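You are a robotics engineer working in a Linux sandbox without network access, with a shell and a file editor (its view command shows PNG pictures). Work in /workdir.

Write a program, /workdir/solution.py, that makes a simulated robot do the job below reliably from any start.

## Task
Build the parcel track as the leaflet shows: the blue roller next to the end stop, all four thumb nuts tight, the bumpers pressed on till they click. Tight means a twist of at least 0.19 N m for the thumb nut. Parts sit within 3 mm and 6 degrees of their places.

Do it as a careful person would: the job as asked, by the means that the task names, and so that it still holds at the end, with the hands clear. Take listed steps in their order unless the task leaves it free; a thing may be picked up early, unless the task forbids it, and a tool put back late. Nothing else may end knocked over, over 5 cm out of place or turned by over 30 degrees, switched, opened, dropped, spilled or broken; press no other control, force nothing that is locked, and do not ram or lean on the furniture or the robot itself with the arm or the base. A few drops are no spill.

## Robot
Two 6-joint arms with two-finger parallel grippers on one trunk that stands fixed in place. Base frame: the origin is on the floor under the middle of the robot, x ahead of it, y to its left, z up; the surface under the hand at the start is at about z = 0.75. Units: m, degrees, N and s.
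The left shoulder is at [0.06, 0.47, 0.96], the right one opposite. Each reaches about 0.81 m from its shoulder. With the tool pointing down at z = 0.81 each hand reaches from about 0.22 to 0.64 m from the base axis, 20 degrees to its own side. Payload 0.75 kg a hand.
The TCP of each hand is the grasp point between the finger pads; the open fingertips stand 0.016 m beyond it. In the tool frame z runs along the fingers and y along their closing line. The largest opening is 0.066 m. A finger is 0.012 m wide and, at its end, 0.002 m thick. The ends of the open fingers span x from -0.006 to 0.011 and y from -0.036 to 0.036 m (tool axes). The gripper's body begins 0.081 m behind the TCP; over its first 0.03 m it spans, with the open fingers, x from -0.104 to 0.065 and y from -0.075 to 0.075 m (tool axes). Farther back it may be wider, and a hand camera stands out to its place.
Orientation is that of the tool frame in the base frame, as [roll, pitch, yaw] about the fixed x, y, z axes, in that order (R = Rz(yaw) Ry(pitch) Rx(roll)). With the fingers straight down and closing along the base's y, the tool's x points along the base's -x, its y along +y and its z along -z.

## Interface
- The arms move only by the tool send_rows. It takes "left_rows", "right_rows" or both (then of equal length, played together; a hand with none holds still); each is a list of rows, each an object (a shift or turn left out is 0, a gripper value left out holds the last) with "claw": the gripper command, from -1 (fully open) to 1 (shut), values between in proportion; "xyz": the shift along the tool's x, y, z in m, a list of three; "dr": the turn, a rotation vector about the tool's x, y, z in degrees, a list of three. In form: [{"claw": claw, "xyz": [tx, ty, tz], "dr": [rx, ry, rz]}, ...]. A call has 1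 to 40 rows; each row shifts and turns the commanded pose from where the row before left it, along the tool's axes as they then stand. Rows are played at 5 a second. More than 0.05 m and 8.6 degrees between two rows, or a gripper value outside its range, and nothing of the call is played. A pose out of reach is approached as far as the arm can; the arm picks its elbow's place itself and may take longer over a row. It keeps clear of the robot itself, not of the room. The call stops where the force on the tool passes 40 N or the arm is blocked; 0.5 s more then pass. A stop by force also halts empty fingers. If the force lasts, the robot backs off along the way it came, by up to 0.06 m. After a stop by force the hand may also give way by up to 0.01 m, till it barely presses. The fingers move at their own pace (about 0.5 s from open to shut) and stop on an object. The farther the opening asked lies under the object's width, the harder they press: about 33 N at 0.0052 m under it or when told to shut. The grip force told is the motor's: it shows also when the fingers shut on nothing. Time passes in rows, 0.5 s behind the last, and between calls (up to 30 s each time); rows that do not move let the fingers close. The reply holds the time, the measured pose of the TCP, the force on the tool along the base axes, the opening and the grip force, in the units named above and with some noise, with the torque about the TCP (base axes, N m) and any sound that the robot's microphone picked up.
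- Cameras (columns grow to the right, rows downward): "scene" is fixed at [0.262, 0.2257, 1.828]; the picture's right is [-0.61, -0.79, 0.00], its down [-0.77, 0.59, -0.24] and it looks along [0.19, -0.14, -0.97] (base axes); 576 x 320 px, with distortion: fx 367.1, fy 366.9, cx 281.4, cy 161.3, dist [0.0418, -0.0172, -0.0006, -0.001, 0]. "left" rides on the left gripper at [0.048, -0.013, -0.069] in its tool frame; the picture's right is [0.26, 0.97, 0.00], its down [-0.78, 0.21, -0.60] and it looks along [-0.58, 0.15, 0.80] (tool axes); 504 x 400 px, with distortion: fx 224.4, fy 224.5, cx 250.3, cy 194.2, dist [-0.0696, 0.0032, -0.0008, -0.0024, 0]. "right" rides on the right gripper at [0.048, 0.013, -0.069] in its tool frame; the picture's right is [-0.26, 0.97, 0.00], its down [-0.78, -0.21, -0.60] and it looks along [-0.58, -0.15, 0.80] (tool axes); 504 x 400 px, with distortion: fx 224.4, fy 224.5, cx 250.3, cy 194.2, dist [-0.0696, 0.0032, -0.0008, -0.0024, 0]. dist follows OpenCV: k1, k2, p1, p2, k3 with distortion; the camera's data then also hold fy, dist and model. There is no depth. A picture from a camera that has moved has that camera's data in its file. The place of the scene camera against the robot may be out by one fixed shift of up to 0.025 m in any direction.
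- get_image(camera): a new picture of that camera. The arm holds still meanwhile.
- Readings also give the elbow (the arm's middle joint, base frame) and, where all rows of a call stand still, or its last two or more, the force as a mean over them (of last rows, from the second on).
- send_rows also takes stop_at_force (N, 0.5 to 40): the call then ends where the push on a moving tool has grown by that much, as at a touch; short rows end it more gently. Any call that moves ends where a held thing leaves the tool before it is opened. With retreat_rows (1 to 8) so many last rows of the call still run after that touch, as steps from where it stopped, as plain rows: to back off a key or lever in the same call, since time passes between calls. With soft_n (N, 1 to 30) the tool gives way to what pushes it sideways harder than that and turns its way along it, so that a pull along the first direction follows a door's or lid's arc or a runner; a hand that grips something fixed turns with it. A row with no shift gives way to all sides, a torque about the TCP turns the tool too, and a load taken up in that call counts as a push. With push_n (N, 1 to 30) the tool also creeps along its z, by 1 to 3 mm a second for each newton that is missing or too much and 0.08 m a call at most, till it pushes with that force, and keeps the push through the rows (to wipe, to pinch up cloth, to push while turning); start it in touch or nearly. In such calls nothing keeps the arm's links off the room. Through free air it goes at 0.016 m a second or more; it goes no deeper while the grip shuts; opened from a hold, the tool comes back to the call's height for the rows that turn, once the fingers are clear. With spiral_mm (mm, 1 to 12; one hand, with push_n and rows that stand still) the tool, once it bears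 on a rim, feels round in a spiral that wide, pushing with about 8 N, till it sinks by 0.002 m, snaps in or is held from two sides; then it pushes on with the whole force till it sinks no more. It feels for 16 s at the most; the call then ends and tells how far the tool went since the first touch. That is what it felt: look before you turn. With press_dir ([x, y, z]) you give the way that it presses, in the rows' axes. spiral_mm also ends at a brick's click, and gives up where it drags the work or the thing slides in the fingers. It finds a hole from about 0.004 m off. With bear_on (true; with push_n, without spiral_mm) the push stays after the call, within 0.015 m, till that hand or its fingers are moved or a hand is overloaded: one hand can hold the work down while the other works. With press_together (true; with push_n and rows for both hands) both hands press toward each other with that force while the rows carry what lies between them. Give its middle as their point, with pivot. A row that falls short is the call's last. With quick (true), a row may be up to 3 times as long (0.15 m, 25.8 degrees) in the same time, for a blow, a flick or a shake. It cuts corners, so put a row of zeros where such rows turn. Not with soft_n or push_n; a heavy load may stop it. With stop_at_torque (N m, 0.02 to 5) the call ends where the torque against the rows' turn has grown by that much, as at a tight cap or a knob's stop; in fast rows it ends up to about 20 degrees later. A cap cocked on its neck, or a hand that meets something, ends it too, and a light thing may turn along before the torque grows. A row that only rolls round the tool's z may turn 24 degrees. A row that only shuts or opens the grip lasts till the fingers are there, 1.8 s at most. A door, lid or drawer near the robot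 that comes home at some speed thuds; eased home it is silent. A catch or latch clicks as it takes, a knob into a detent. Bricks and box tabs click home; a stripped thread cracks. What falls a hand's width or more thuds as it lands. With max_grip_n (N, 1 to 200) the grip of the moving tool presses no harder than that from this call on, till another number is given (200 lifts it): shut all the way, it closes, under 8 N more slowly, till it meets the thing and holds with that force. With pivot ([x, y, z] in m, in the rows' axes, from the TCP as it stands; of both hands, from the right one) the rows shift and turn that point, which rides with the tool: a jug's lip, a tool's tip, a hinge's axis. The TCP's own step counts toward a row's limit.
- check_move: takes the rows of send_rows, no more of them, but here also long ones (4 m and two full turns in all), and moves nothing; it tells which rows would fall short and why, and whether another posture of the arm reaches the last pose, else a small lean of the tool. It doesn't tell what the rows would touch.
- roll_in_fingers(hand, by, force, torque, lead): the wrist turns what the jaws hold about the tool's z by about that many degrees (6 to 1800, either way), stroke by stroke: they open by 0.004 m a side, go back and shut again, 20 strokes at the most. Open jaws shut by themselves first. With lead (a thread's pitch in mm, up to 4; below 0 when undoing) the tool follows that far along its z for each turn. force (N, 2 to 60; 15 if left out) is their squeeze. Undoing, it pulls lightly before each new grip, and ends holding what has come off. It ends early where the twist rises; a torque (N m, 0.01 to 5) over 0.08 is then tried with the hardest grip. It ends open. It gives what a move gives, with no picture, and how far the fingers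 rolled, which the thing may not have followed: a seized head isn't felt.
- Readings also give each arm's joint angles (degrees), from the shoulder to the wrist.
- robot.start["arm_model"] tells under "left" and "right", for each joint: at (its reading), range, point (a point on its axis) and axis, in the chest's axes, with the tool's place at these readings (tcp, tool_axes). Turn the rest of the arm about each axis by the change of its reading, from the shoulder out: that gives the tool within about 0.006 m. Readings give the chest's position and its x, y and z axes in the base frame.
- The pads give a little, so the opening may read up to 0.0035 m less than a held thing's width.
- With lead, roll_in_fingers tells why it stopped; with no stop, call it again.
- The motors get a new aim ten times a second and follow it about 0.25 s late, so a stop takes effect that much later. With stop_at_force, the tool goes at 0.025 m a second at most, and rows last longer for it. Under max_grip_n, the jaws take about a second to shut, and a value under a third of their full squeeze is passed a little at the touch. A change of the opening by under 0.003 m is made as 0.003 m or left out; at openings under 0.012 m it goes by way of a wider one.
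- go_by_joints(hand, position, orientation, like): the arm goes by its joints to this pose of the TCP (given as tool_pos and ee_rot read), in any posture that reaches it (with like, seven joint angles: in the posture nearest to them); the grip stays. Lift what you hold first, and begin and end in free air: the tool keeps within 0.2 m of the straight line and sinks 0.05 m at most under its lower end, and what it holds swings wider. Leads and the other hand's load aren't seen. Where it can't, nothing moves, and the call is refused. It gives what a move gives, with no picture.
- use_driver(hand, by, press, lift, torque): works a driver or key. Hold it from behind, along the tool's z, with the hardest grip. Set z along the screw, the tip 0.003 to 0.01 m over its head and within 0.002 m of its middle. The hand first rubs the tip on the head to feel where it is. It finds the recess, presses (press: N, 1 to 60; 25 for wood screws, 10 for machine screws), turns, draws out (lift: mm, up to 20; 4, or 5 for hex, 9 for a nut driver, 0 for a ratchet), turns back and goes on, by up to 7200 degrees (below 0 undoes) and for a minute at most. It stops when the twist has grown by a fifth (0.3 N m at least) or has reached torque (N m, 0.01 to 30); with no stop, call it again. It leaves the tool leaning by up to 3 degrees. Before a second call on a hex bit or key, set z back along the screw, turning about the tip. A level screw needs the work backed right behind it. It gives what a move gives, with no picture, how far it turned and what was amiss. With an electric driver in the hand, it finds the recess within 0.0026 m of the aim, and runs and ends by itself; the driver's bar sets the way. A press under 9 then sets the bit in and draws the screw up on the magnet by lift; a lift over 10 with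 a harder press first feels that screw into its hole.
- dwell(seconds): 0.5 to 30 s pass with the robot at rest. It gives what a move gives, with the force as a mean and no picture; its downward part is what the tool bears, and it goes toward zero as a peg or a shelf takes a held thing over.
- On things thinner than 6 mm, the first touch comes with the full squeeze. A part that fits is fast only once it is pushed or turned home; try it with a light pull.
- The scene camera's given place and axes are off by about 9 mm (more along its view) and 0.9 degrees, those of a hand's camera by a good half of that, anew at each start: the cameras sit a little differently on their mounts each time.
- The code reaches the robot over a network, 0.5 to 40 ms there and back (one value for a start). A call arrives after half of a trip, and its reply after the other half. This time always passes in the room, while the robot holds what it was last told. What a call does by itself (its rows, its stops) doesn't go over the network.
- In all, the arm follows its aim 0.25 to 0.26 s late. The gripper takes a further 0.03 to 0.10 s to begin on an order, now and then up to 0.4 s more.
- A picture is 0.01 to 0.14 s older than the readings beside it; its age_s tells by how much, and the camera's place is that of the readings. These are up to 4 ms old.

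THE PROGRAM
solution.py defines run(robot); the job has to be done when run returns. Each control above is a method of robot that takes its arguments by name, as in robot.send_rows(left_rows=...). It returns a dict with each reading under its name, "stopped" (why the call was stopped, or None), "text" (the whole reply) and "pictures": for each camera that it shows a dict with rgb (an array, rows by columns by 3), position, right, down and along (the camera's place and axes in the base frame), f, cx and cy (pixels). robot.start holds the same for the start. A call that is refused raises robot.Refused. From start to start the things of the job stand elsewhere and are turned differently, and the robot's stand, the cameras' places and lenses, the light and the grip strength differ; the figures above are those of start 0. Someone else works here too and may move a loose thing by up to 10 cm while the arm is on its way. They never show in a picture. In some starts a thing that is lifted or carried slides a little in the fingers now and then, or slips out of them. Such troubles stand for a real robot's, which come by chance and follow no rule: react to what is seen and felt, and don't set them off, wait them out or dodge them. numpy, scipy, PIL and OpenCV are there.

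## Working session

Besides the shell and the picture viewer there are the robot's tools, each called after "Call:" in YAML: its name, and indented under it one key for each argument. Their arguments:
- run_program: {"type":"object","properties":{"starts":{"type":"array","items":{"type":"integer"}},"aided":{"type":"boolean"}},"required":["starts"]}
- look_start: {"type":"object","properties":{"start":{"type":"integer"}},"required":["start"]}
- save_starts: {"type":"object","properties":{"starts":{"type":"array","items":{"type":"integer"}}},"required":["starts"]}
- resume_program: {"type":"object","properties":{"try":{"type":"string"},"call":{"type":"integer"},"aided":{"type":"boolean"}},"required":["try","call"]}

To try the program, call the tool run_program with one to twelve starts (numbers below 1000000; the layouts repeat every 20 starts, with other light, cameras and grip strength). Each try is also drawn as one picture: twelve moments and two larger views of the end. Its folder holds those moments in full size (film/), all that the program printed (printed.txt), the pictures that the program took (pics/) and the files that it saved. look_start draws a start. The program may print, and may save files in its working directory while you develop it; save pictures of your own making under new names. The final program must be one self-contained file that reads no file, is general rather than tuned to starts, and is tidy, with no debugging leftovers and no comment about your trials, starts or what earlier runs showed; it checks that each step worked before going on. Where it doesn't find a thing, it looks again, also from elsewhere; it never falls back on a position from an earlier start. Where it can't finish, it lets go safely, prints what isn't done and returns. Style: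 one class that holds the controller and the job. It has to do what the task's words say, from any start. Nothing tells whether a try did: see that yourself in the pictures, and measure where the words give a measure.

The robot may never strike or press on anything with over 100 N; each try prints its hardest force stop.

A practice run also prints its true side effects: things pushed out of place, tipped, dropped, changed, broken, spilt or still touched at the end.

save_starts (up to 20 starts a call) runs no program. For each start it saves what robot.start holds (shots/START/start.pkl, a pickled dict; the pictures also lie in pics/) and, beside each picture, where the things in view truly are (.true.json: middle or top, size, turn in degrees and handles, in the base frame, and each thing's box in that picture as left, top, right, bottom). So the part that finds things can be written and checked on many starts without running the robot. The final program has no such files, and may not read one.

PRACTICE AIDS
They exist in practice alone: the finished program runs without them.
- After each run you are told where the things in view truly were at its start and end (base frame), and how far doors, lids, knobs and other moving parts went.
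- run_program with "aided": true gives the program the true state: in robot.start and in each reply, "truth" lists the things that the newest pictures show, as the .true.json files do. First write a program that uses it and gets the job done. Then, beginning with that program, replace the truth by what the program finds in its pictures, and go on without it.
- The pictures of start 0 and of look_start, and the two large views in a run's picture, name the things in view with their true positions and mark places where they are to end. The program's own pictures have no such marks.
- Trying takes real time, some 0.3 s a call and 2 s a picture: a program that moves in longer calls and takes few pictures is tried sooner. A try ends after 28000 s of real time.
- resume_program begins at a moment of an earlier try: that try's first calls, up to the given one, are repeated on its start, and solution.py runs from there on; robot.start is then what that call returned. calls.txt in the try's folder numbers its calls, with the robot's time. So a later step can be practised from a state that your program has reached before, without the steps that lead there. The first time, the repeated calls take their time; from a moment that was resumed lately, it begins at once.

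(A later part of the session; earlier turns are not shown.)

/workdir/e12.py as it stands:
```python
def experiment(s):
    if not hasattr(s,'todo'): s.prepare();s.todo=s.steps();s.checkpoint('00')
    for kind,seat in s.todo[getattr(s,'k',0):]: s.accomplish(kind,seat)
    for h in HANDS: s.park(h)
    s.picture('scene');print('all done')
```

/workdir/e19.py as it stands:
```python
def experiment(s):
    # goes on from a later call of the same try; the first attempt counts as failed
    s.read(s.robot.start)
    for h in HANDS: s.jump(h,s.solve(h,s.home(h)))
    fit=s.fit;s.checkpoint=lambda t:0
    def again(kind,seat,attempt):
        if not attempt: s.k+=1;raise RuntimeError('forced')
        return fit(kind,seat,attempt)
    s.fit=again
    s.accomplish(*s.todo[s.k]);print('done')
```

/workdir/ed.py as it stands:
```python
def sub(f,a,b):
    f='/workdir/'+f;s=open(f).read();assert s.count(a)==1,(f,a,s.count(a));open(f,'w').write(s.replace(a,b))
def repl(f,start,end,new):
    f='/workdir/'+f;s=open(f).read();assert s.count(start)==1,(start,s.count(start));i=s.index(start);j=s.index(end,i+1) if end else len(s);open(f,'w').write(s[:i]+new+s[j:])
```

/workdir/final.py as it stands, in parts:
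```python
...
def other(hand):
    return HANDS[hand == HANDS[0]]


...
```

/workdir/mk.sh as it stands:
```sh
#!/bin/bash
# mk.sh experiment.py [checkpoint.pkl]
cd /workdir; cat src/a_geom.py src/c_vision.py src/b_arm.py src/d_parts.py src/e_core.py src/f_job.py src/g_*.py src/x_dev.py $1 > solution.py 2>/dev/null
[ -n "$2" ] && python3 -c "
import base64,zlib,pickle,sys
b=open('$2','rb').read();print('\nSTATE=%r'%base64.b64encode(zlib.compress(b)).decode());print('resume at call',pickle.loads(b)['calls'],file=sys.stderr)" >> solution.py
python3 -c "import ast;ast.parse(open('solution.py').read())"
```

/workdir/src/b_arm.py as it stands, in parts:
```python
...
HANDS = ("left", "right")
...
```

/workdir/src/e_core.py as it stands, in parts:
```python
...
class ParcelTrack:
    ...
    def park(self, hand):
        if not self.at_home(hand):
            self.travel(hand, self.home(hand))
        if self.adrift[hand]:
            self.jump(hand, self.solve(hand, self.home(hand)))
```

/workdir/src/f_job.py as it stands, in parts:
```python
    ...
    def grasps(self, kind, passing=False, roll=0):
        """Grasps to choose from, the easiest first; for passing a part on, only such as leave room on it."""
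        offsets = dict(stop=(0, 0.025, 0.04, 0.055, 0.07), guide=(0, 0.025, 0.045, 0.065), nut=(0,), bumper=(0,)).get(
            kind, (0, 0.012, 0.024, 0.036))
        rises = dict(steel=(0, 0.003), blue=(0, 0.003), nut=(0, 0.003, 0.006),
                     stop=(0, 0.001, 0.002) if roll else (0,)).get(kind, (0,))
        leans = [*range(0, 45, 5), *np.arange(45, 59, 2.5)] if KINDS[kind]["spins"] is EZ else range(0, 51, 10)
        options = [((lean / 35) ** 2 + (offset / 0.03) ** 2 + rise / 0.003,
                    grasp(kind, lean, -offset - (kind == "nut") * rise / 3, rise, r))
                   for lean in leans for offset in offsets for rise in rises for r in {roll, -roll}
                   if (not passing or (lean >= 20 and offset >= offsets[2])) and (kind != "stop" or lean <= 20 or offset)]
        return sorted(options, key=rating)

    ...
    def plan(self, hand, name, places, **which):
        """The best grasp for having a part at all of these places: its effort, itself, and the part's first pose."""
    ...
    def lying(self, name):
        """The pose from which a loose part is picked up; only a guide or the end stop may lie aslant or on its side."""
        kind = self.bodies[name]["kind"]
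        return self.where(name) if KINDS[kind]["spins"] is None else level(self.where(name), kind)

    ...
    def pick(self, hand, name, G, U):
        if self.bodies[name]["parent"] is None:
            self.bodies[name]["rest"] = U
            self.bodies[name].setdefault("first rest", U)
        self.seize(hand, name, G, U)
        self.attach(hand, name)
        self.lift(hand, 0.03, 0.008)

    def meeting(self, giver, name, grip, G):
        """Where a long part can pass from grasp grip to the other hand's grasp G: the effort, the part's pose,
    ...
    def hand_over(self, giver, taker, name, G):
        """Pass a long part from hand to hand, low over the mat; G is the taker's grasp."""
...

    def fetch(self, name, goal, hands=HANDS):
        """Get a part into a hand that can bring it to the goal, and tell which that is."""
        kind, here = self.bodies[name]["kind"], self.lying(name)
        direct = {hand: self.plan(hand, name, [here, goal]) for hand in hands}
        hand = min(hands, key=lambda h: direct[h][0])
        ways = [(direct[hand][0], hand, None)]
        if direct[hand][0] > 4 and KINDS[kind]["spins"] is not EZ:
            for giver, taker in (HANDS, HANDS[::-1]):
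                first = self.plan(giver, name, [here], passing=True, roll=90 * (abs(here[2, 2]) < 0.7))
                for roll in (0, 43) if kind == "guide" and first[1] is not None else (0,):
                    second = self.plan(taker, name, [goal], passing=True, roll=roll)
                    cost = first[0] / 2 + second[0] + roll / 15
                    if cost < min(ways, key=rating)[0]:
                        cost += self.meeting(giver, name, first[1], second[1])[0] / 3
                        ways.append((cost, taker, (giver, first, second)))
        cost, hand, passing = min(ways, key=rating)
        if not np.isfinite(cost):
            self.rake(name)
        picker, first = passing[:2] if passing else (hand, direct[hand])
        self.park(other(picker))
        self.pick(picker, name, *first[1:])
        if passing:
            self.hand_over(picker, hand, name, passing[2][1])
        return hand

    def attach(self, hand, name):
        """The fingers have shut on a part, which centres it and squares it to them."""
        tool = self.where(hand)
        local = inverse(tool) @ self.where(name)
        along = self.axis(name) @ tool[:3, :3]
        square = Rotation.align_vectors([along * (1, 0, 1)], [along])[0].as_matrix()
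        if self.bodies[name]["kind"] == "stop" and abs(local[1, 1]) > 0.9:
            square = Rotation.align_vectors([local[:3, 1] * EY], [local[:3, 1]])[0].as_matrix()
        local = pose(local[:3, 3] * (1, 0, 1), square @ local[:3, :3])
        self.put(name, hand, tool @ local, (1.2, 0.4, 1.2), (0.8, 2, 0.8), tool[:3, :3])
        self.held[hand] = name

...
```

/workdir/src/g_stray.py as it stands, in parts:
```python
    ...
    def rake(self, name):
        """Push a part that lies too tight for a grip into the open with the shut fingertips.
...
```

```bash
cd /workdir && cp -r src src_bak14 && grep -n "fetch" src/*.py && cat > p17.py <<'EOF'
from ed import *
repl('src/f_job.py','    def fetch(self','    def attach(self','''    def relays(self, name, goal, giver, limit):
        """Ways to pass a long part on its way to the goal, at an effort under a limit: that effort, the part's first
        pose, and the hands with their grasps. The end stop, taken up flat, comes back to the giver upright."""
        kind, here, taker = self.bodies[name]["kind"], self.lying(name), other(giver)
        on_side = abs(here[2, 2]) < 0.7
        effort, first, U = self.plan(giver, name, [here], passing=True, roll=90 * on_side)
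        for roll in (0, 43) if kind == "guide" else (0,):
            more, G, _ = self.plan(taker, name, [goal], passing=True, roll=roll)
            cost = effort / 2 + more + roll / 15
            if cost < limit:
                yield cost + self.meeting(giver, name, first, G)[0] / 3, U, [(giver, first), (taker, G)]
        if kind == "stop" and on_side:
            more, last, _ = self.plan(giver, name, [goal], passing=True)
            for cost, G in self.grasps(kind, passing=True) if effort + more < limit else ():
                cost += self.meeting(giver, name, first, G)[0] + self.meeting(taker, name, G, last)[0]
                yield effort + more + cost, U, [(giver, first), (taker, G), (giver, last)]

    def fetch(self, name, goal):
        """Get a part into a hand that can bring it to the goal, and tell which that is."""
        plans = {hand: self.plan(hand, name, [self.lying(name), goal]) for hand in HANDS}
        ways = [(cost, U, [(hand, G)]) for hand, (cost, G, U) in plans.items()]
        for giver in HANDS if min(ways, key=rating)[0] > 4 else ():
            ways += self.relays(name, goal, giver, min(ways, key=rating)[0])
        cost, U, ((hand, G), *onward) = min(ways, key=rating)
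        if not np.isfinite(cost):
            self.rake(name)
        self.park(other(hand))
        self.pick(hand, name, G, U)
        for hand, G in onward:
            self.hand_over(other(hand), hand, name, G)
        return hand

''')
sub('src/f_job.py','''                   for lean in leans for offset in offsets for rise in rises for r in {roll, -roll}
                   if (not passing or (lean >= 20 and offset >= offsets[2])) and (kind != "stop" or lean <= 20 or offset)]
''','''                   for lean in leans for offset in offsets for rise in rises for r in {roll, -roll}
                   if not passing or (lean >= 20 and offset >= offsets[2]) if kind != "stop" or lean <= 20 or offset]
''')
EOF
python3 p17.py && ./mk.sh e12.py && OMP_NUM_THREADS=1 timeout 550 python3 fake.py 13 7 | tail -20; ./mk.sh e19.py runs/050_start196/ck_07.pkl
```

```text
src/f_job.py:332:    def fetch(self, name, goal, hands=HANDS):
src/g_zflow.py:9:        hand = self.fetch(name, self.where("frame") @ raised(seat, drop))
src/x_dev.py:95:for n in 'fetch grip find_fingers find_frame learn_arm spot plan pick insert thread line_up release jaws press relax park height_over travel hand_over fit_long fit_nut fit_bumper screw start_nut take spanner sits confirm face survey seek push_home seize comes_up set_down inspect stand_up dropped_in rake pin_down_stop pin_down_guide find_fallen'.split():
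all done
13 cpu 46 sim 2010 933
all done
7 cpu 54 sim 1657 703resume at call 245
```

Call:
resume_program:
  try: "049_start196"
  call: 304
  aided: true

```text
start 196: the program ran to its end; ended at 872 s after 98 calls; force stops 0; side effects: rt stop is still touched; picture: runs/051_start196/film.png
truly, at the start (base frame, m): steel roller middle [0.549, 0.395, 0.771], turned 0.0 degrees; steel roller middle [0.345, 0.395, 0.771], turned 0.0 degrees; steel roller middle [0.6, 0.395, 0.771], turned 0.0 degrees; steel roller middle [0.396, 0.395, 0.771], turned 0.0 degrees; steel roller middle [0.651, 0.395, 0.771], turned 0.0 degrees; steel roller middle [0.498, 0.395, 0.771], turned 0.0 degrees; brake roller middle [0.447, 0.395, 0.771], turned 0.0 degrees; end stop middle [0.5, -0.33, 0.789], turned -90.0 degrees; side guide middle [0.422, 0.05, 0.765], turned -90.0 degrees; side guide middle [0.366, 0.07, 0.765], turned -90.0 degrees; entry bumper middle [0.615, -0.2, 0.769], turned -90.0 degrees; thumb nut middle [0.53, -0.2, 0.767], turned -90.0 degrees; thumb nut middle [0.53, -0.262, 0.767], turned -90.0 degrees; entry bumper middle [0.615, -0.262, 0.769], turned -90.0 degrees; thumb nut middle [0.455, -0.2, 0.767], turned -90.0 degrees; thumb nut middle [0.455, -0.262, 0.767], turned -90.0 degrees
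truly, at the end (base frame, m): steel roller middle [0.561, 0.105, 0.796], turned -90.0 degrees; steel roller middle [0.561, 0.013, 0.796], turned -90.0 degrees; steel roller middle [0.562, 0.151, 0.796], turned -90.0 degrees; steel roller middle [0.561, -0.033, 0.796], turned -90.0 degrees; steel roller middle [0.559, 0.198, 0.796], turned -90.0 degrees; steel roller middle [0.561, 0.06, 0.796], turned -90.0 degrees; brake roller middle [0.562, -0.078, 0.796], turned -90.0 degrees; end stop middle [0.432, -0.071, 0.889], turned 161.0 degrees; side guide middle [0.422, 0.05, 0.765], turned -90.0 degrees; side guide middle [0.366, 0.07, 0.765], turned -90.0 degrees; entry bumper middle [0.622, -0.173, 0.769], turned -79.0 degrees; thumb nut middle [0.534, -0.154, 0.767], turned 44.0 degrees; thumb nut middle [0.53, -0.262, 0.767], turned -90.0 degrees; entry bumper middle [0.61, -0.277, 0.769], turned -98.0 degrees; thumb nut middle [0.455, -0.201, 0.767], turned -84.0 degrees; thumb nut middle [0.455, -0.262, 0.767], turned -92.0 degrees
RuntimeError: there is no room to put stop 1 down
```

```bash
cd /workdir && ls runs/051_start196 | head -30 && cat lg.sh && grep -v "drive" runs/051_start196/log.txt | cut -c1-190 | head -150
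```

```text
calls.txt
film
film.png
log.txt
pics
printed.txt
solution.py
v087.jpg
v087.pkl
v088.jpg
v088.pkl
v089.jpg
v089.pkl
v090.jpg
v090.pkl
v091.jpg
v091.pkl
v092.jpg
v092.pkl
v093.jpg
v093.pkl
v094.jpg
v094.pkl
v095.jpg
v095.pkl
v096.jpg
v096.pkl
v097.jpg
v097.pkl
v098.jpg
#!/bin/bash
# lg.sh run from to : compact log between call numbers
awk -v a=$2 -v b=$3 '$1+0>=a && $1+0<=b' runs/$1/log.txt | grep -vE "> (plan|travel|height_over|jaws|relax|park)" | sed -E 's/ \[[-0-9. ]+\] \[[-01 ]+\] F/ F/; s/ +/ /g; s/ [0-9.]+s$//' | cut -c1-${4:-150}
246 586   BELIEVE left [-0.2  0.5 -0.3 -0.1 -0.2  0.2]
247 586   BELIEVE right [-61.8 -59.1  63.9   9.6  16.9 -54.1]
247 586 > relax left
248 587     op 0.0657 0.2 F [0.0, -0.4, -1.4] [0.07, -0.25, 0.04] at [0.3007 0.5596 0.9503]
248 587 > jaws left 0.07569999999999999
249 588     op 0.0657 0.0 F [0.1, 0.5, -1.3] [0.01, -0.17, 0.04] at [0.3007 0.5596 0.9503]
249 588 > park left
249 588 > relax right
250 589     op 0.0339 0.1 F [-0.8, 0.4, -2.4] [0.0, -0.2, 0.0] at [ 0.2998 -0.5604  0.9512]
250 589 > jaws right 0.0439
251 590     op 0.0441 0.0 F [1.9, 0.3, -2.4] [0.02, -0.17, -0.04] at [ 0.2998 -0.5604  0.9513]
251 590 > park right
251 590 > survey
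251 590 > park left
251 590 > park right
252 590   v087 s frame ok 0.60 418 [0.7 0.4 0.4|0.0 -0.3 0.0] far 1.6   1.1s
252 590 > spot
252 590   v087 s stop 1 NO 0.13 7 [2.4 1.3 -0.0|0.0 -0.0 -1.1] far 0.6  [-6.6 10.7 16. ] 0.1s
252 590   v087 s guide 1 ok 0.99 157 [-0.5 1.4 -0.3|0.0 -0.1 -0.6] far 0.5  [ 3.9 -0.5  0. ] 0.2s
252 590   v087 s guide 2 ok 0.95 157 [0.2 -1.6 -0.1|0.0 -0.1 -0.5] far 0.4  [ 3.6 -0.8 -0. ] 0.2s
252 590   v087 s bumper 1 ok 0.88 28 [0.6 -1.1 -0.0|-0.0 -0.0 -0.0] far 0.3  [ 0.3 -2.9  0. ] 0.1s
252 590   v087 s nut 1 ok 0.95 41 [-0.7 0.4 0.1|-0.0 0.0 -0.0] far 0.2  [-0.1 -1.8 -0. ] 0.1s
252 590   v087 s nut 2 ok 0.95 38 [0.0 -0.0 0.1|-0.0 0.0 -0.0] far 0.0  [ 0.5 -1.7  0. ] 0.1s
252 590 STEP 8 stop [ 0.    -0.182  0.005] 1
252 590 > find_fallen stop
252 590 > park left
252 590 > park right
253 590 > pin_down_stop stop 1
253 590 > park left
253 590 > face right 0.2
253 590 > travel right
254 606     face right dist 200 [ 0.06  0.59 -0.8 ] [  4.  22.  94.  21.  61. -94.]
255 606   v089 r frame ok 0.62 221 [-1.1 -0.7 -2.5|-0.2 0.0 0.1] far 0.7   0.6s
255 606   v089 r stop 1 NO 0.34 47 [-0.7 11.0 43.6|-4.0 5.3 -4.2] far 3.1  [ -57.1 -102.6   16. ] 0.3s
255 606   v089 r stop 1 NO 0.28 39 [4.1 7.5 40.1|-8.4 6.8 -1.7] far 3.0  [ -57.1 -102.6   16. ] 0.3s
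255 606   v089 r stop 1 NO 0.10 16 [0.1 -3.0 16.3|1.5 0.0 -0.3] far 1.0  [ -57.1 -102.6   16. ] 0.3s
255 606   v089 r stop 1 NO 0.29 45 [2.5 1.2 22.6|0.2 6.6 -3.1] far 1.7  [ -57.1 -102.6   16. ] 0.3s
255 606   v089 r stop 1 NO 0.18 32 [2.7 4.9 16.0|-1.1 3.5 -2.8] far 1.4  [ -57.1 -102.6   16. ] 0.3s
255 606   v089 r stop 1 NO 0.26 33 [0.7 1.4 35.0|-2.0 7.3 -1.1] far 2.2  [ -57.1 -102.6   16. ] 0.3s
255 606   v089 r stop 1 NO 0.16 21 [-0.2 1.3 8.7|1.4 1.1 0.4] far 0.6  [ -57.1 -102.6   16. ] 0.3s
255 606   v089 r stop 1 NO 0.35 42 [1.5 5.1 41.5|-1.9 5.0 -4.6] far 2.7  [ -57.1 -102.6   16. ] 0.3s
255 606   v089 r stop 1 NO 0.10 12 [-0.0 -2.9 -13.1|1.8 0.2 -0.2] far 0.9  [ -57.1 -102.6   16. ] 0.3s
255 606   v089 r stop 1 NO 0.08 10 [-0.1 -5.0 -18.1|2.7 0.2 -0.2] far 1.3  [ -57.1 -102.6   16. ] 0.3s
255 606   v089 r stop 1 NO 0.05 9 [-0.0 -2.6 -9.6|1.3 0.2 -0.2] far 0.7  [ -57.1 -102.6   16. ] 0.3s
255 606   v089 r stop 1 NO 0.22 32 [-2.7 8.4 49.0|5.2 7.6 -1.0] far 3.3  [ -57.1 -102.6   16. ] 0.3s
255 606   v089 r stop 1 NO 0.34 47 [-0.7 11.0 43.6|-4.0 5.3 -4.2] far 3.1  [ -57.1 -102.6   16. ] 0.3s
255 606 FAIL 8 stop stop 1 is not where it was ['find_fallen', 'pin_down_stop', 'find_roll', 'refute']
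255 606 > relax left
256 612     op 0.0657 0.0 F [0.4, 0.2, -1.0] [0.05, -0.07, 0.0] at [0.3004 0.5599 0.9505]
256 612 > jaws left 0.07569999999999999
257 613     op 0.0657 0.1 F [0.8, 0.7, -1.6] [0.04, -0.1, 0.0] at [0.3004 0.5599 0.9505]
257 613 > park left
257 613 > relax right
258 614     op 0.066 0.1 F [0.7, 0.2, -0.4] [0.04, 0.15, 0.05] at [ 0.509  -0.3828  0.8986]
258 614 > jaws right 0.076
259 615     op 0.066 0.0 F [1.4, 0.0, 0.1] [0.02, 0.14, 0.03] at [ 0.5094 -0.3828  0.8986]
259 615 > park right
259 615 > travel right
260 621 > survey
260 621 > park left
260 621 > park right
261 621   v090 s frame ok 0.58 416 [0.1 0.1 0.0|0.0 -0.1 -0.0] far 0.6   1.0s
261 621 > spot
261 621   v090 s stop 1 NO 0.10 5 [0.8 0.6 -0.0|-0.0 -0.0 -0.6] far 0.3  [-6.6 13.2 16. ] 0.1s
261 621   v090 s stop 1 NO 0.08 4 [0.9 1.0 0.0|-0.0 -0.0 -0.9] far 0.4  [48.4  0.7 16. ] 0.1s
261 621   v090 s guide 1 ok 0.97 156 [-0.5 1.5 -0.2|0.0 -0.1 -0.6] far 0.5  [ 3.9 -0.3  0. ] 0.2s
261 621   v090 s guide 2 ok 0.94 155 [0.1 -1.5 -0.0|0.0 -0.1 -0.5] far 0.4  [ 3.5 -0.7 -0. ] 0.2s
261 621   v090 s bumper 1 ok 0.88 28 [0.6 -1.1 -0.0|-0.0 -0.0 -0.0] far 0.3  [ 0.3 -2.9  0. ] 0.1s
261 621   v090 s nut 1 ok 0.95 40 [-0.5 0.3 0.1|-0.0 0.0 -0.0] far 0.1  [ 0.1 -1.9  0. ] 0.1s
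261 621   v090 s nut 2 ok 0.95 38 [0.1 -0.1 0.1|-0.0 0.0 -0.0] far 0.0  [ 0.6 -1.7  0. ] 0.1s
261 621 STEP 8 stop [ 0.    -0.182  0.005] 2
261 621 > dropped_in stop
261 621 > face right 0.15
261 621 > travel right
262 636     face right dist 150 [ 0.08  0.72 -0.69] [ 24.  44.  60.  28.  61. -74.]
263 636   v091 r frame ok 0.67 245 [-0.2 0.1 -1.0|-0.0 0.0 -0.0] far 0.6   0.5s
263 636   v091 r stop 1 NO 0.16 26 [-0.0 0.8 4.7|-0.4 -0.5 0.3] far 1.3  [  4.4 105.6  36. ] 0.2s
263 636 > find_fallen stop
263 636 > park left
263 636 > park right
263 636 > travel right
265 643 FALLEN [(np.float64(0.92), array([ 0.5504, -0.2278,  0.789 ])), (np.float64(0.53), array([ 0.4704, -0.2628,  0.789 ])), (np.float64(0.53), array([ 0.5079, -0.1728,  0.789 ])), (np.fl
265 643 > pin_down_stop stop 1
265 643 > park left
265 643 > face right 0.2
265 643 > travel right
266 651     face right dist 200 [ 0.06  0.59 -0.8 ] [ 16.  34.  74.  19.  65. -80.]
267 651   v093 r frame ok 0.59 228 [-1.1 -0.3 -1.6|-0.2 0.0 0.2] far 0.7   0.5s
267 651   v093 r stop 1 NO 0.65 93 [6.4 -6.0 -15.1|-19.6 4.0 -1.9] far 3.2  [-6.6  2.2 16. ] 0.3s
267 651   v093 r stop 1 NO 0.68 96 [6.8 -6.1 -15.1|-4.8 1.6 -1.5] far 1.7  [-6.6  2.2 16. ] 0.3s
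267 651   v093 r stop 1 NO 0.71 101 [6.0 -3.9 -15.2|6.4 -1.6 -2.3] far 1.7  [-6.6  2.2 16. ] 0.3s
267 651   v093 r stop 1 NO 0.29 43 [4.7 0.8 -4.8|1.4 -0.5 -2.3] far 0.9  [-6.6  2.2 16. ] 0.3s
267 651   v093 r stop 1 NO 0.24 38 [0.1 -0.2 -2.0|0.6 1.3 -1.0] far 0.3  [-6.6  2.2 16. ] 0.3s
267 651   v093 r stop 1 NO 0.34 40 [-0.2 -2.0 -11.1|1.5 1.1 -1.0] far 0.8  [-6.6  2.2 16. ] 0.3s
267 651   v093 r stop 1 NO 0.47 45 [-8.1 -1.7 -19.6|2.3 1.6 -0.6] far 1.7  [-6.6  2.2 16. ] 0.3s
267 651   v093 r stop 1 NO 0.48 45 [-3.8 -2.5 -28.9|1.1 1.8 -0.5] far 1.8  [-6.6  2.2 16. ] 0.3s
267 651   v093 r stop 1 NO 0.48 46 [-1.0 -3.9 -33.5|0.8 1.2 -1.0] far 2.0  [-6.6  2.2 16. ] 0.3s
267 651   v093 r stop 1 NO 0.48 63 [-0.7 -7.6 -31.2|-5.8 2.3 -1.1] far 2.2  [-6.6  2.2 16. ] 0.3s
267 651   v093 r stop 1 NO 0.45 46 [5.4 -14.2 -24.7|-0.1 -0.8 -2.7] far 2.6  [-6.6  2.2 16. ] 0.2s
267 651   v093 r stop 1 NO 0.47 39 [3.1 -8.6 -28.2|-1.3 -0.1 -2.3] far 2.1  [-6.6  2.2 16. ] 0.3s
267 651   v093 r stop 1 ok 0.71 101 [6.0 -3.9 -15.2|6.4 -1.6 -2.3] far 1.7  [-0.7 -1.7  0.9] 0.3s
267 651   v092 s stop 1 ok 0.55 51 [0.3 0.4 -0.6|0.1 0.1 0.2] far 0.5  [-0.6 -1.3  0.4] 0.1s
267 651 STOP [ 0.5564 -0.2313  0.7734] [-0.0031 -0.918   0.3966] 0.7588669182413905 {'centre': [0.557, -0.23, 0.773], 'yaw': -101.0, 'tilt': 67, 'foot_top_z': [0.758, 0.787]}
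267 651 > fit_long stop 1
267 651 > fetch stop 1
267 651 > plan left stop 1
267 651 > plan right stop 1
267 651 > plan left stop 1
267 651 > plan right stop 1
267 651   plan 2.1 grasp [-40.   0.  10.] tool z [ 0.34 -0.   -0.94] q [ 43.  44.  72. -19.  49.  49.]
267 651 > plan left stop 1
267 651 > plan right stop 1
267 651 > plan left stop 1
267 651 > plan right stop 1
267 651   plan 2.1 grasp [-40.   0.  10.] tool z [ 0.34 -0.   -0.94] q [ 43.  44.  72. -19.  49.  49.]
267 651 > rake stop 1
267 651 > park left
267 651 > face right 0.17
267 651 > travel right
268 658     face right dist 170 [ 0.18  0.57 -0.8 ] [ 18.  35.  79.  18.  54. -68.]
269 658   v094 r frame ok 0.64 209 [0.2 -0.3 -0.1|0.0 -0.0 0.0] far 0.6   0.4s
269 658   v094 r stop 1 ok 0.71 102 [-0.2 -0.2 -0.0|0.4 -0.1 -0.1] far 0.4  [-0.7 -1.4  0.3] 0.4s
269 658 FAIL 8 stop neither hand can get at stop 1 ['fit_long', 'fetch', 'rake']
269 658 > relax left
270 660     op 0.0657 0.1 F [0.0, -0.1, 0.0] [0.05, -0.08, -0.01] at [0.3001 0.5596 0.951 ]
270 660 > jaws left 0.07569999999999999
271 661     op 0.0657 0.1 F [0.6, 0.0, -1.2] [0.04, -0.09, 0.05] at [0.3001 0.5595 0.951 ]
271 661 > park left
271 661 > relax right
272 662     op 0.066 0.2 F [-4.7, 0.5, -1.5] [0.06, -0.11, -0.05] at [ 0.5589 -0.2667  0.8593]
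272 662 > jaws right 0.076
273 663     op 0.066 0.1 F [-3.9, -1.2, -1.0] [0.06, -0.13, -0.08] at [ 0.5592 -0.2667  0.8595]
274 666 > park right
274 666 > travel right
275 671 > survey
275 671 > park left
275 671 > park right
276 671   v095 s frame ok 0.58 417 [0.1 0.0 -0.1|0.0 -0.0 -0.0] far 0.4   1.0s
276 671 > spot
276 671   v095 s stop 1 NO 0.13 7 [1.2 0.1 -0.0|0.0 -0.0 -0.8] far 0.3  [-6.6 13.2 16. ] 0.1s
276 671   v095 s guide 1 ok 0.96 159 [0.1 -1.4 -0.0|0.0 -0.1 -0.5] far 0.4  [ 3.4 -0.6 -0. ] 0.2s
276 671   v095 s guide 2 ok 0.97 155 [-0.5 1.6 -0.2|0.0 -0.1 -0.5] far 0.5  [ 3.8 -0.2  0. ] 0.2s
276 671   v095 s bumper 1 ok 0.94 30 [0.6 -1.0 -0.0|-0.0 -0.0 -0.0] far 0.3  [ 0.3 -2.8  0. ] 0.1s
276 671   v095 s nut 1 ok 0.95 38 [-0.5 0.2 0.1|-0.0 0.0 -0.0] far 0.1  [ 0. -2.  0.] 0.1s
276 671   v095 s nut 2 ok 0.95 38 [0.1 -0.1 0.0|-0.0 0.0 -0.0] far 0.0  [ 0.6 -1.8  0. ] 0.1s
276 671 STEP 8 stop [ 0.    -0.182  0.005] 3
276 671 > find_fallen stop
276 671 > park left
276 671 > park right
277 671 > pin_down_stop stop 1
```

View /workdir/runs/051_start196/film.png

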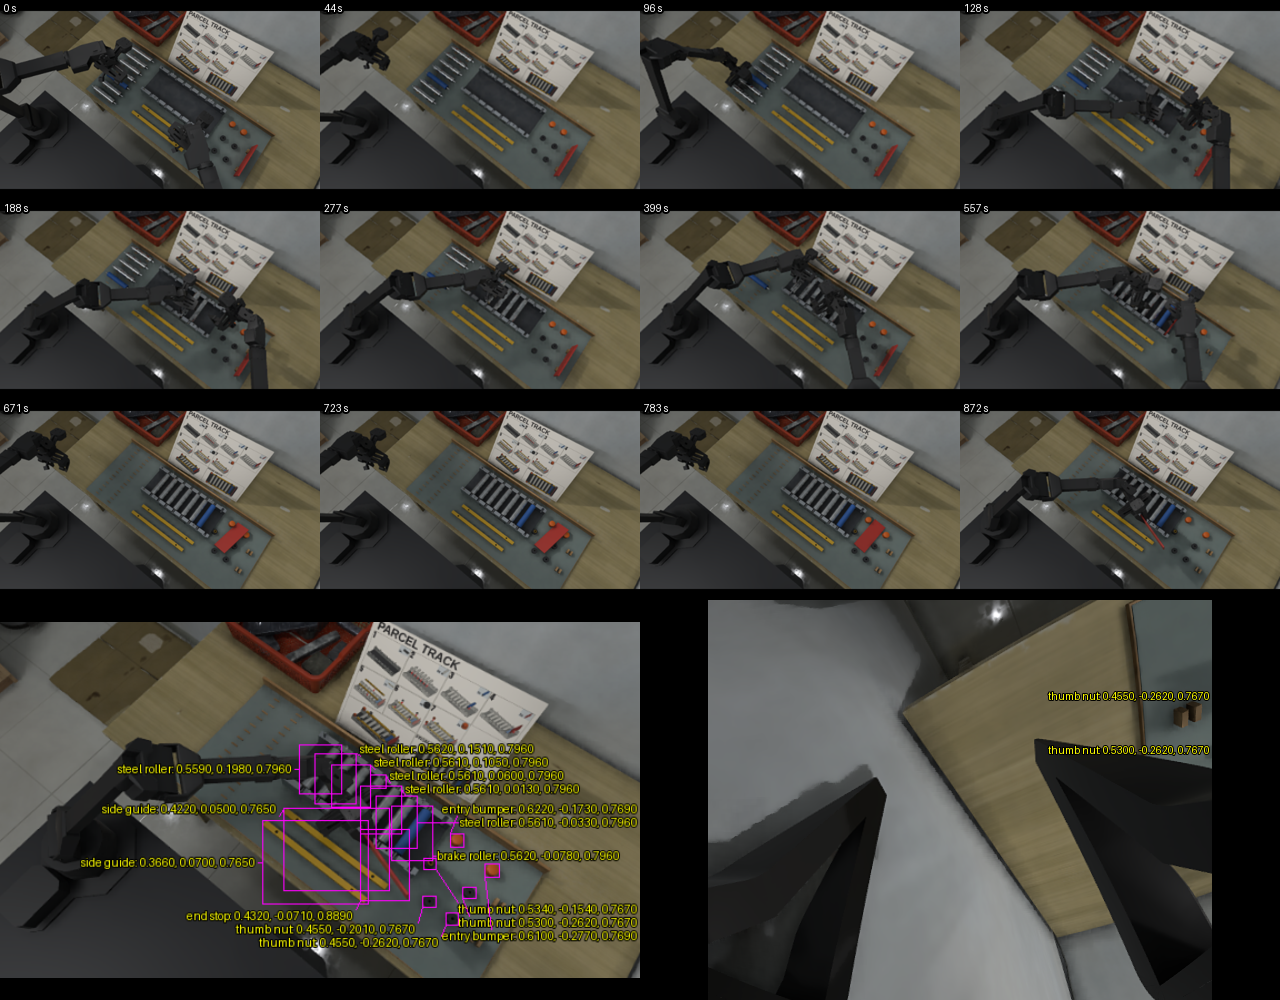

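```bash
cd /workdir && grep -E "FAIL|STEP|STOP|FALLEN|plan [0-9]" runs/051_start196/log.txt | cut -c1-200; echo; n=$(grep -n "> pick" runs/051_start196/log.txt | head -1 | cut -d: -f1); tail -n +$n runs/051_start196/log.txt | grep -vE "> (plan|travel|jaws|relax|park)" | sed -E 's/ \[[-0-9. ]+\] \[[-01 ]+\] F/ F/; s/ +/ /g' | cut -c1-170 | head -90
```

```text
252 590 STEP 8 stop [ 0.    -0.182  0.005] 1
255 606 FAIL 8 stop stop 1 is not where it was ['find_fallen', 'pin_down_stop', 'find_roll', 'refute']
261 621 STEP 8 stop [ 0.    -0.182  0.005] 2
265 643 FALLEN [(np.float64(0.92), array([ 0.5504, -0.2278,  0.789 ])), (np.float64(0.53), array([ 0.4704, -0.2628,  0.789 ])), (np.float64(0.53), array([ 0.5079, -0.1728,  0.789 ])), (np.float64(0.25
267 651 STOP [ 0.5564 -0.2313  0.7734] [-0.0031 -0.918   0.3966] 0.7588669182413905 {'centre': [0.557, -0.23, 0.773], 'yaw': -101.0, 'tilt': 67, 'foot_top_z': [0.758, 0.787]}
267 651   plan 2.1 grasp [-40.   0.  10.] tool z [ 0.34 -0.   -0.94] q [ 43.  44.  72. -19.  49.  49.]
267 651   plan 2.1 grasp [-40.   0.  10.] tool z [ 0.34 -0.   -0.94] q [ 43.  44.  72. -19.  49.  49.]
269 658 FAIL 8 stop neither hand can get at stop 1 ['fit_long', 'fetch', 'rake']
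276 671 STEP 8 stop [ 0.    -0.182  0.005] 3
279 685 STOP [ 0.5565 -0.2339  0.7742] [ 0.0032 -0.9391  0.3435] 0.7612792132756436 {'centre': [0.557, -0.23, 0.773], 'yaw': -101.0, 'tilt': 67, 'foot_top_z': [0.758, 0.787]}
279 685   plan 2.1 grasp [-40.   0.  10.] tool z [ 0.34 -0.   -0.94] q [ 43.  44.  72. -19.  49.  49.]
279 685   plan 8.6 grasp [-75.  15.   0.] tool z [ 0.7  -0.37 -0.61] q [ 51.  42.  99. -74.  53. 103.]
279 685   plan 2.1 grasp [-40.   0.  10.] tool z [ 0.34 -0.   -0.94] q [ 43.  44.  72. -19.  49.  49.]
284 711 FAIL 8 stop the grip on stop 1 failed ['fit_long', 'fetch', 'pick', 'seize', 'grip']
291 723 STEP 8 stop [ 0.    -0.182  0.005] 4
294 738 STOP [ 0.5573 -0.2324  0.7719] [-0.0111  0.9374  0.348 ] 0.7581477259775022 {'centre': [0.557, -0.23, 0.773], 'yaw': -101.0, 'tilt': 67, 'foot_top_z': [0.758, 0.787]}
294 738   plan 2.1 grasp [-40.   0.  10.] tool z [ 0.34 -0.   -0.94] q [ 43.  44.  72. -19.  49.  49.]
294 738   plan 10.6 grasp [-75.  15.   0.] tool z [ 0.7  -0.37 -0.61] q [ 51.  42.  98. -74.  52. 102.]
294 738   plan 2.1 grasp [-40.   0.  10.] tool z [ 0.34 -0.   -0.94] q [ 43.  44.  72. -19.  49.  49.]
304 771 FAIL 8 stop the grip on stop 1 failed ['fit_long', 'fetch', 'pick', 'seize', 'grip']
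311 783 STEP 8 stop [ 0.    -0.182  0.005] 5
314 798 STOP [ 0.5631 -0.223   0.7619] [-0.0061 -1.      0.0079] 0.7587309275150222 {'centre': [0.563, -0.22, 0.761], 'yaw': 178.0, 'tilt': 90, 'foot_top_z': [0.758, 0.764]}
314 798   plan 2.1 grasp [-40.   0.  10.] tool z [ 0.34 -0.   -0.94] q [ 43.  44.  71. -19.  49.  49.]
314 798   plan 4.6 grasp [-55. -17.   0.] tool z [ 0.34 -0.03 -0.94] q [ 35.  37.  93. -23.  34.  53.]
314 798   plan 2.1 grasp [-40.   0.  10.] tool z [ 0.34 -0.   -0.94] q [ 43.  44.  71. -19.  49.  49.]
331 853 FAIL 8 stop the right arm cannot reach there ['fit_long', 'fetch', 'hand_over', 'glide', 'line', 'reach']
337 866 FAIL let_go there is no room to put stop 1 down ['let_go', 'let_go', 'set_down']
340 869 FAIL let_go there is no room to put stop 1 down ['let_go', 'let_go', 'set_down']
343 872 FAIL let_go there is no room to put stop 1 down ['let_go', 'let_go', 'set_down']

279 685 > pick right stop 1
279 685 > seize right stop 1
280 706 drive r 28 [1.4 0.5 -0.8|-0.0 0.0 0.2] F [-0.3, -1.7, 2.4]
281 706 v098 r frame ok 0.60 41 [1.0 -0.2 1.3|-0.1 -0.3 0.1] far 1.1 0.2s
281 706 v098 r stop 1 ok 0.85 83 [-1.0 2.4 -1.4|-1.5 0.3 -0.1] far 2.5 [-0.9 -2.5 0.1] 0.4s
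281 706 > grip right stop 1
282 708 drive r 2 [0.0 -0.5 0.4|-0.3 0.1 0.2] F [-3.9, -5.0, 2.7]
283 710 drive r 5 [1.6 2.7 5.4|0.8 -0.9 -0.5] F [-3.5, -0.8, 9.2]
284 711 drive r 4 [-1.7 -0.5 -0.5|-0.2 -0.1 0.3] F [0.8, 0.1, -5.7]
284 711 FAIL 8 stop the grip on stop 1 failed ['fit_long', 'fetch', 'pick', 'seize', 'grip']
285 712 op 0.0657 0.1 F [0.1, 0.5, -0.2] [0.07, -0.13, 0.01] at [0.2996 0.559 0.9516]
286 714 op 0.0657 0.2 F [0.9, 0.6, -0.8] [0.02, -0.04, 0.02] at [0.2995 0.559 0.9516]
287 714 op 0.066 0.0 F [1.2, 1.9, -0.8] [0.1, 0.06, 0.08] at [ 0.4852 -0.199 0.8201]
288 716 op 0.066 0.1 F [1.7, 2.2, -0.7] [0.14, 0.05, 0.02] at [ 0.4852 -0.199 0.8201]
289 718 drive r 6 [0.4 -0.3 0.8|-0.3 0.1 0.1] F [-0.1, 1.0, -4.3]
290 723 drive r 21 [1.0 -0.4 0.3|-0.2 -0.1 -0.2] F [6.8, -1.1, -0.2]
290 723 > survey
291 723 v099 s frame ok 0.60 431 [0.1 0.0 -0.1|0.0 -0.0 -0.0] far 0.2 1.1s
291 723 > spot
291 723 v099 s stop 1 NO 0.10 5 [2.5 3.2 -0.1|0.0 -0.0 -0.6] far 0.9 [-9.1 10.7 16. ] 0.1s
291 723 v099 s guide 1 ok 0.96 158 [0.1 -1.6 -0.0|0.0 -0.1 -0.5] far 0.4 [ 3.5 -0.8 -0. ] 0.2s
291 723 v099 s guide 2 ok 0.98 155 [-0.6 1.4 -0.1|0.0 -0.1 -0.5] far 0.5 [ 3.8 -0.4 0. ] 0.2s
291 723 v099 s bumper 1 ok 0.94 30 [0.5 -1.2 -0.0|-0.0 -0.0 -0.0] far 0.3 [ 0.3 -3. 0. ] 0.1s
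291 723 v099 s nut 1 ok 0.95 39 [-0.4 -0.0 0.1|-0.0 0.0 -0.0] far 0.1 [ 0.1 -2.2 0. ] 0.1s
291 723 v099 s nut 2 ok 0.95 35 [0.1 -0.3 0.0|-0.0 0.0 0.0] far 0.1 [ 0.6 -2. 0. ] 0.1s
291 723 STEP 8 stop [ 0. -0.182 0.005] 4
291 723 > find_fallen stop
292 723 > pin_down_stop stop 1
292 723 > face right 0.2
293 738 drive r 21 [-0.3 0.8 0.4|-0.0 0.0 -0.0] F [-8.1, -1.6, 0.5]
293 738 face right dist 200 [ 0.18 0.57 -0.8 ] [ 16. 29. 81. 18. 58. -68.]
294 738 v101 r frame ok 0.68 193 [-0.3 -0.3 -1.2|-0.1 0.0 0.0] far 0.4 0.4s
294 738 v101 r stop 1 NO 0.68 85 [6.1 -2.6 -15.0|-21.6 4.6 0.1] far 3.4 [-6.6 -0.2 16. ] 0.3s
294 738 v101 r stop 1 NO 0.53 60 [9.4 -1.7 -31.5|-12.1 2.0 -0.5] far 2.8 [-6.6 -0.2 16. ] 0.3s
294 738 v101 r stop 1 NO 0.44 46 [6.0 -11.3 -25.7|-2.8 -1.8 -1.9] far 2.4 [-6.6 -0.2 16. ] 0.3s
294 738 v101 r stop 1 NO 0.54 61 [-2.6 -4.5 -31.9|-4.9 1.6 0.5] far 2.1 [-6.6 -0.2 16. ] 0.3s
294 738 v101 r stop 1 NO 0.44 45 [-2.4 -5.7 -28.5|0.6 0.5 0.6] far 1.8 [-6.6 -0.2 16. ] 0.3s
294 738 v101 r stop 1 NO 0.48 46 [2.0 -3.9 -25.9|1.5 -1.2 -0.6] far 1.6 [-6.6 -0.2 16. ] 0.3s
294 738 v101 r stop 1 NO 0.35 39 [3.5 -2.3 -20.2|1.0 -0.8 -0.4] far 1.3 [-6.6 -0.2 16. ] 0.3s
294 738 v101 r stop 1 NO 0.38 42 [0.4 -1.4 -9.4|1.7 -1.0 -0.4] far 0.6 [-6.6 -0.2 16. ] 0.3s
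294 738 v101 r stop 1 NO 0.23 37 [2.7 0.9 -2.7|-0.4 -0.2 -0.2] far 0.4 [-6.6 -0.2 16. ] 0.3s
294 738 v101 r stop 1 NO 0.59 91 [2.0 -3.5 -10.9|19.5 -5.9 -0.8] far 3.0 [-6.6 -0.2 16. ] 0.3s
294 738 v101 r stop 1 NO 0.68 95 [6.6 -4.5 -14.1|9.5 -1.0 0.7] far 1.9 [-6.6 -0.2 16. ] 0.3s
294 738 v101 r stop 1 NO 0.68 96 [6.5 -4.4 -14.1|-5.1 1.8 0.7] far 1.6 [-6.6 -0.2 16. ] 0.3s
294 738 v101 r stop 1 ok 0.68 96 [6.5 -4.4 -14.1|-5.1 1.8 0.7] far 1.6 [-0.2 -4.6 2. ] 0.3s
294 738 v100 s stop 1 ok 0.79 68 [0.5 2.3 -3.1|0.0 -0.2 -0.1] far 1.1 [ 0.3 -2.4 -1.1] 0.1s
294 738 STOP [ 0.5573 -0.2324 0.7719] [-0.0111 0.9374 0.348 ] 0.7581477259775022 {'centre': [0.557, -0.23, 0.773], 'yaw': -101.0, 'tilt': 67, 'foot_top_z': [0.758, 0.787]
294 738 > fit_long stop 1
294 738 > fetch stop 1
294 738 plan 2.1 grasp [-40. 0. 10.] tool z [ 0.34 -0. -0.94] q [ 43. 44. 72. -19. 49. 49.]
294 738 plan 10.6 grasp [-75. 15. 0.] tool z [ 0.7 -0.37 -0.61] q [ 51. 42. 98. -74. 52. 102.]
294 738 plan 2.1 grasp [-40. 0. 10.] tool z [ 0.34 -0. -0.94] q [ 43. 44. 72. -19. 49. 49.]
294 738 > pick right stop 1
294 738 > seize right stop 1
295 758 drive r 28 [0.4 1.0 1.2|-0.1 -0.2 0.4] F [-3.8, -3.0, 2.6]
296 758 v102 r frame ok 0.53 45 [0.1 0.3 0.6|0.0 -0.1 0.0] far 0.2 0.2s
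296 758 v102 r stop 1 ok 0.84 86 [-0.9 0.2 1.9|-1.7 -0.4 -0.4] far 2.4 [ 0.4 -2.7 0.2] 0.4s
296 758 > grip right stop 1
297 760 drive r 2 [-0.4 -0.6 -1.6|-0.2 0.2 0.1] F [-3.3, -5.2, 2.1]
298 762 drive r 5 [0.7 2.8 6.0|0.8 -0.9 -0.2] F [-1.6, 1.1, 8.5]
299 764 drive r 2 [0.6 3.1 5.4|1.2 -1.4 -0.5] F [-4.5, -2.6, 12.5]
300 765 drive r 2 [0.4 3.2 4.9|1.5 -1.5 -0.9] F [-9.8, -7.3, 16.9]
301 766 drive r 2 [0.1 3.1 4.5|1.9 -1.5 -1.2] F [-5.3, -0.5, 14.9]
302 768 op 0.0 25.7 F [1.3, 3.4, 3.3] [-0.04, 0.01, -0.13] at [ 0.4855 -0.2155 0.7808]
303 770 op 0.0654 0.1 F [-1.0, -1.7, 12.0] [0.18, -0.2, -0.04] at [ 0.4905 -0.2151 0.7916]
304 771 drive r 5 [-0.7 -2.7 -2.9|-0.5 0.6 -0.1] F [1.7, 2.0, -4.3]
304 771 FAIL 8 stop the grip on stop 1 failed ['fit_long', 'fetch', 'pick', 'seize', 'grip']
305 772 op 0.0657 0.0 F [-0.7, -1.1, -1.7] [0.03, -0.14, 0.02] at [0.2994 0.5587 0.9524]
306 774 op 0.0657 0.1 F [-1.5, -1.3, -0.9] [0.05, -0.09, 0.01] at [0.2994 0.5587 0.9525]
307 774 op 0.066 0.0 F [0.3, 0.2, 0.3] [0.0, 0.0, -0.06] at [ 0.4883 -0.2013 0.8179]
308 776 op 0.066 0.1 F [0.9, 1.1, 0.4] [-0.05, 0.0, -0.04] at [ 0.4883 -0.2014 0.8178]
309 778 drive r 6 [-0.7 -1.2 -1.7|-0.6 0.5 0.1] F [3.1, 4.6, -4.5]
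310 783 drive r 21 [0.7 0.3 -0.3|0.1 -0.3 -0.1] F [6.5, -1.7, 0.2]
310 783 > survey
311 783 v103 s frame ok 0.56 404 [0.2 0.1 -0.2|0.0 -0.0 -0.0] far 0.6 1.0s
311 783 > spot
311 783 v103 s stop 1 NO 0.31 25 [1.0 6.5 -0.1|0.0 -0.0 -6.0] far 2.1 [-10.1 20.7 28. ] 0.1s
311 783 v103 s stop 1 NO 0.14 8 [-0.3 -0.2 0.0|-0.0 -0.0 -0.8] far 0.2 [-12.6 8.2 28. ] 0.1s
311 783 v103 s guide 1 ok 0.97 154 [-0.6 1.4 -0.1|0.0 -0.1 -0.5] far 0.5 [ 3.8 -0.3 0. ] 0.2s
311 783 v103 s guide 2 ok 0.96 158 [0.0 -1.5 -0.0|0.0 -0.1 -0.5] far 0.4 [ 3.4 -0.7 -0. ] 0.2s
311 783 v103 s bumper 1 ok 0.97 31 [1.1 0.9 -0.1|-0.0 -0.0 0.0] far 0.3 [-0.6 -3.4 -0. ] 0.1s
311 783 v103 s bumper 2 ok 1.00 33 [-0.7 0.3 -0.0|-0.0 -0.0 0.0] far 0.2 [ 0.6 -3.1 -0. ] 0.1s
311 783 v103 s nut 1 ok 0.93 42 [-0.7 -0.1 0.1|-0.0 0.0 -0.0] far 0.2 [-0.2 -2.3 0. ] 0.1s
311 783 v103 s nut 2 ok 0.95 37 [0.3 -0.7 0.0|-0.0 0.0 0.0] far 0.2 [ 0.8 -1.3 0. ] 0.1s
311 783 STEP 8 stop [ 0. -0.182 0.005] 5
311 783 > find_fallen stop
312 783 > pin_down_stop stop 1
312 783 > face right 0.2
313 798 drive r 21 [1.7 1.3 -0.2|-0.1 -0.1 0.1] F [-9.4, -2.0, -0.5]
313 798 face right dist 200 [ 0.18 0.57 -0.8 ] [ 16. 30. 80. 18. 58. -68.]
```

```bash
cd /workdir && ./lg.sh 051_start196 314 333 170 | grep -v " NO "; ls runs/051_start196/v1*.jpg | tail -8; cat mp.py
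```

```text
314 798 v105 r frame ok 0.66 197 [-0.0 -0.4 -0.7|-0.1 0.0 0.0] far 0.3
314 798 v105 r stop 1 ok 0.98 128 [11.6 6.7 -26.1|0.4 0.4 6.0] far 2.7 [-0.2 -5.2 3.8]
314 798 v104 s stop 1 ok 0.94 81 [0.3 2.1 -2.7|0.0 -0.2 -0.1] far 1.1 [ 0.1 -3. 0.9]
314 798 STOP [ 0.5631 -0.223 0.7619] [-0.0061 -1. 0.0079] 0.7587309275150222 {'centre': [0.563, -0.22, 0.761], 'yaw': 178.0, 'tilt': 90, 'foot_top_z': [0.758, 0.764]}
314 798 > fit_long stop 1
314 798 > fetch stop 1
314 798 plan 2.1 grasp [-40. 0. 10.] tool z [ 0.34 -0. -0.94] q [ 43. 44. 71. -19. 49. 49.]
314 798 plan 4.6 grasp [-55. -17. 0.] tool z [ 0.34 -0.03 -0.94] q [ 35. 37. 93. -23. 34. 53.]
314 798 plan 2.1 grasp [-40. 0. 10.] tool z [ 0.34 -0. -0.94] q [ 43. 44. 71. -19. 49. 49.]
314 798 > pick right stop 1
314 798 > seize right stop 1
315 817 drive r 20 [0.8 0.6 0.6|0.3 -0.2 0.1] F [1.1, 0.8, 2.4]
316 817 v106 r frame ok 0.76 42 [0.6 -0.2 -0.4|0.0 -0.1 0.0] far 1.0
316 817 v106 r stop 1 ok 0.97 136 [-1.0 0.1 0.9|-0.7 0.0 -0.1] far 1.2 [-0.1 -3.1 1. ]
316 817 > grip right stop 1
317 819 drive r 2 [0.0 -0.1 1.6|0.2 -0.0 -0.0] F [-3.4, -1.9, 1.8]
318 821 drive r 5 [-0.4 -0.5 1.1|-0.2 -0.1 -0.0] F [-0.1, -1.0, 3.0]
319 822 op 0.0609 33.2 F [-3.2, -2.7, 5.2] [0.17, -0.09, 0.12] at [ 0.5075 -0.2176 0.7798]
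320 824 drive r 4 [-1.4 -1.3 -2.5|-0.3 0.3 -0.1] F [-0.1, 0.8, -5.2]
320 824 > hand_over right left stop 1
322 835 drive r 45 [-1.5 0.6 0.3|0.1 0.8 -0.2] F [-9.1, -3.8, 5.9]
323 835 v107 r frame ok 0.59 169 [-1.8 0.5 -0.1|-0.1 -0.1 0.2] far 1.3
323 835 v107 r stop 1 ok 0.95 128 [-0.6 -0.7 -0.0|0.3 -0.0 -0.1] far 0.8 [ 1.9 -0.6 0.5]
324 843 drive l 31 [0.3 0.7 1.1|0.0 0.2 0.1] F [-7.1, 3.4, 1.1]
325 845 drive l 5 [-2.1 -1.2 0.3|-0.1 0.1 -0.1] F [-7.9, 5.1, 1.1]
326 845 v108 l frame ok 0.48 117 [0.1 -0.1 0.1|-0.0 0.1 0.1] far 0.8
326 845 v108 l stop 1 ok 0.77 74 [-0.7 1.5 -0.6|-0.1 -0.1 0.2] far 2.5 [ 2.1 -0.3 -1.3]
326 845 > grip left stop 1
327 847 drive l 3 [0.6 -1.4 2.1|-0.2 0.2 -0.0] F [-6.8, 4.3, 1.4]
328 848 drive l 1 [0.9 -0.9 1.5|-0.4 -0.2 0.2] F [10.1, -6.9, -3.4]
329 850 drive l 5 [0.2 -0.3 0.0|-0.1 0.2 0.2] F [-7.3, 5.4, 2.5]
330 852 op 0.0051 33.3 F [-7.6, 5.7, 2.8] [0.12, -0.05, -0.02] at [ 0.4518 -0.0123 0.8556]
331 853 op 0.0645 0.1 F [-8.1, -4.9, 9.0] [-0.29, -0.31, -0.35] at [ 0.43 -0.1279 0.8524]
331 853 FAIL 8 stop the right arm cannot reach there ['fit_long', 'fetch', 'hand_over', 'glide', 'line', 'reach']
332 854 op 0.0657 0.1 F [0.0, 0.0, 0.2] [-0.18, -0.24, -0.1] at [ 0.4299 -0.1283 0.8531]
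333 855 op 0.0657 0.1 F [1.2, 1.1, 0.5] [-0.15, -0.15, -0.05] at [ 0.4299 -0.1284 0.8531]
runs/051_start196/v101.jpg
runs/051_start196/v102.jpg
runs/051_start196/v103.jpg
runs/051_start196/v104.jpg
runs/051_start196/v105.jpg
runs/051_start196/v106.jpg
runs/051_start196/v107.jpg
runs/051_start196/v108.jpg
import sys,cv2,numpy as np,glob
# mp.py scale cols run ids...
sc=float(sys.argv[1]);cols=int(sys.argv[2]);run=sys.argv[3];ims=[]
for i in sys.argv[4:]:
    f=glob.glob('runs/%s/pics/%03d_*.png'%(run,int(i)))[0];im=cv2.imread(f)
    im=(255*(im/np.percentile(im,99)).clip(0,1)**.7).astype(np.uint8)
    if 'scene' not in f: im=im[::-1,::-1]
    im=cv2.resize(np.ascontiguousarray(im),(int(504*sc),int(400*sc)),interpolation=cv2.INTER_AREA)
    cv2.putText(im,f.split('/')[-1][:-4],(3,14),0,.5,(0,255,255),1);ims.append(im)
while len(ims)%cols: ims.append(ims[0]*0)
cv2.imwrite('v/m.png',np.vstack([np.hstack(ims[i:i+cols]) for i in range(0,len(ims),cols)]))
```

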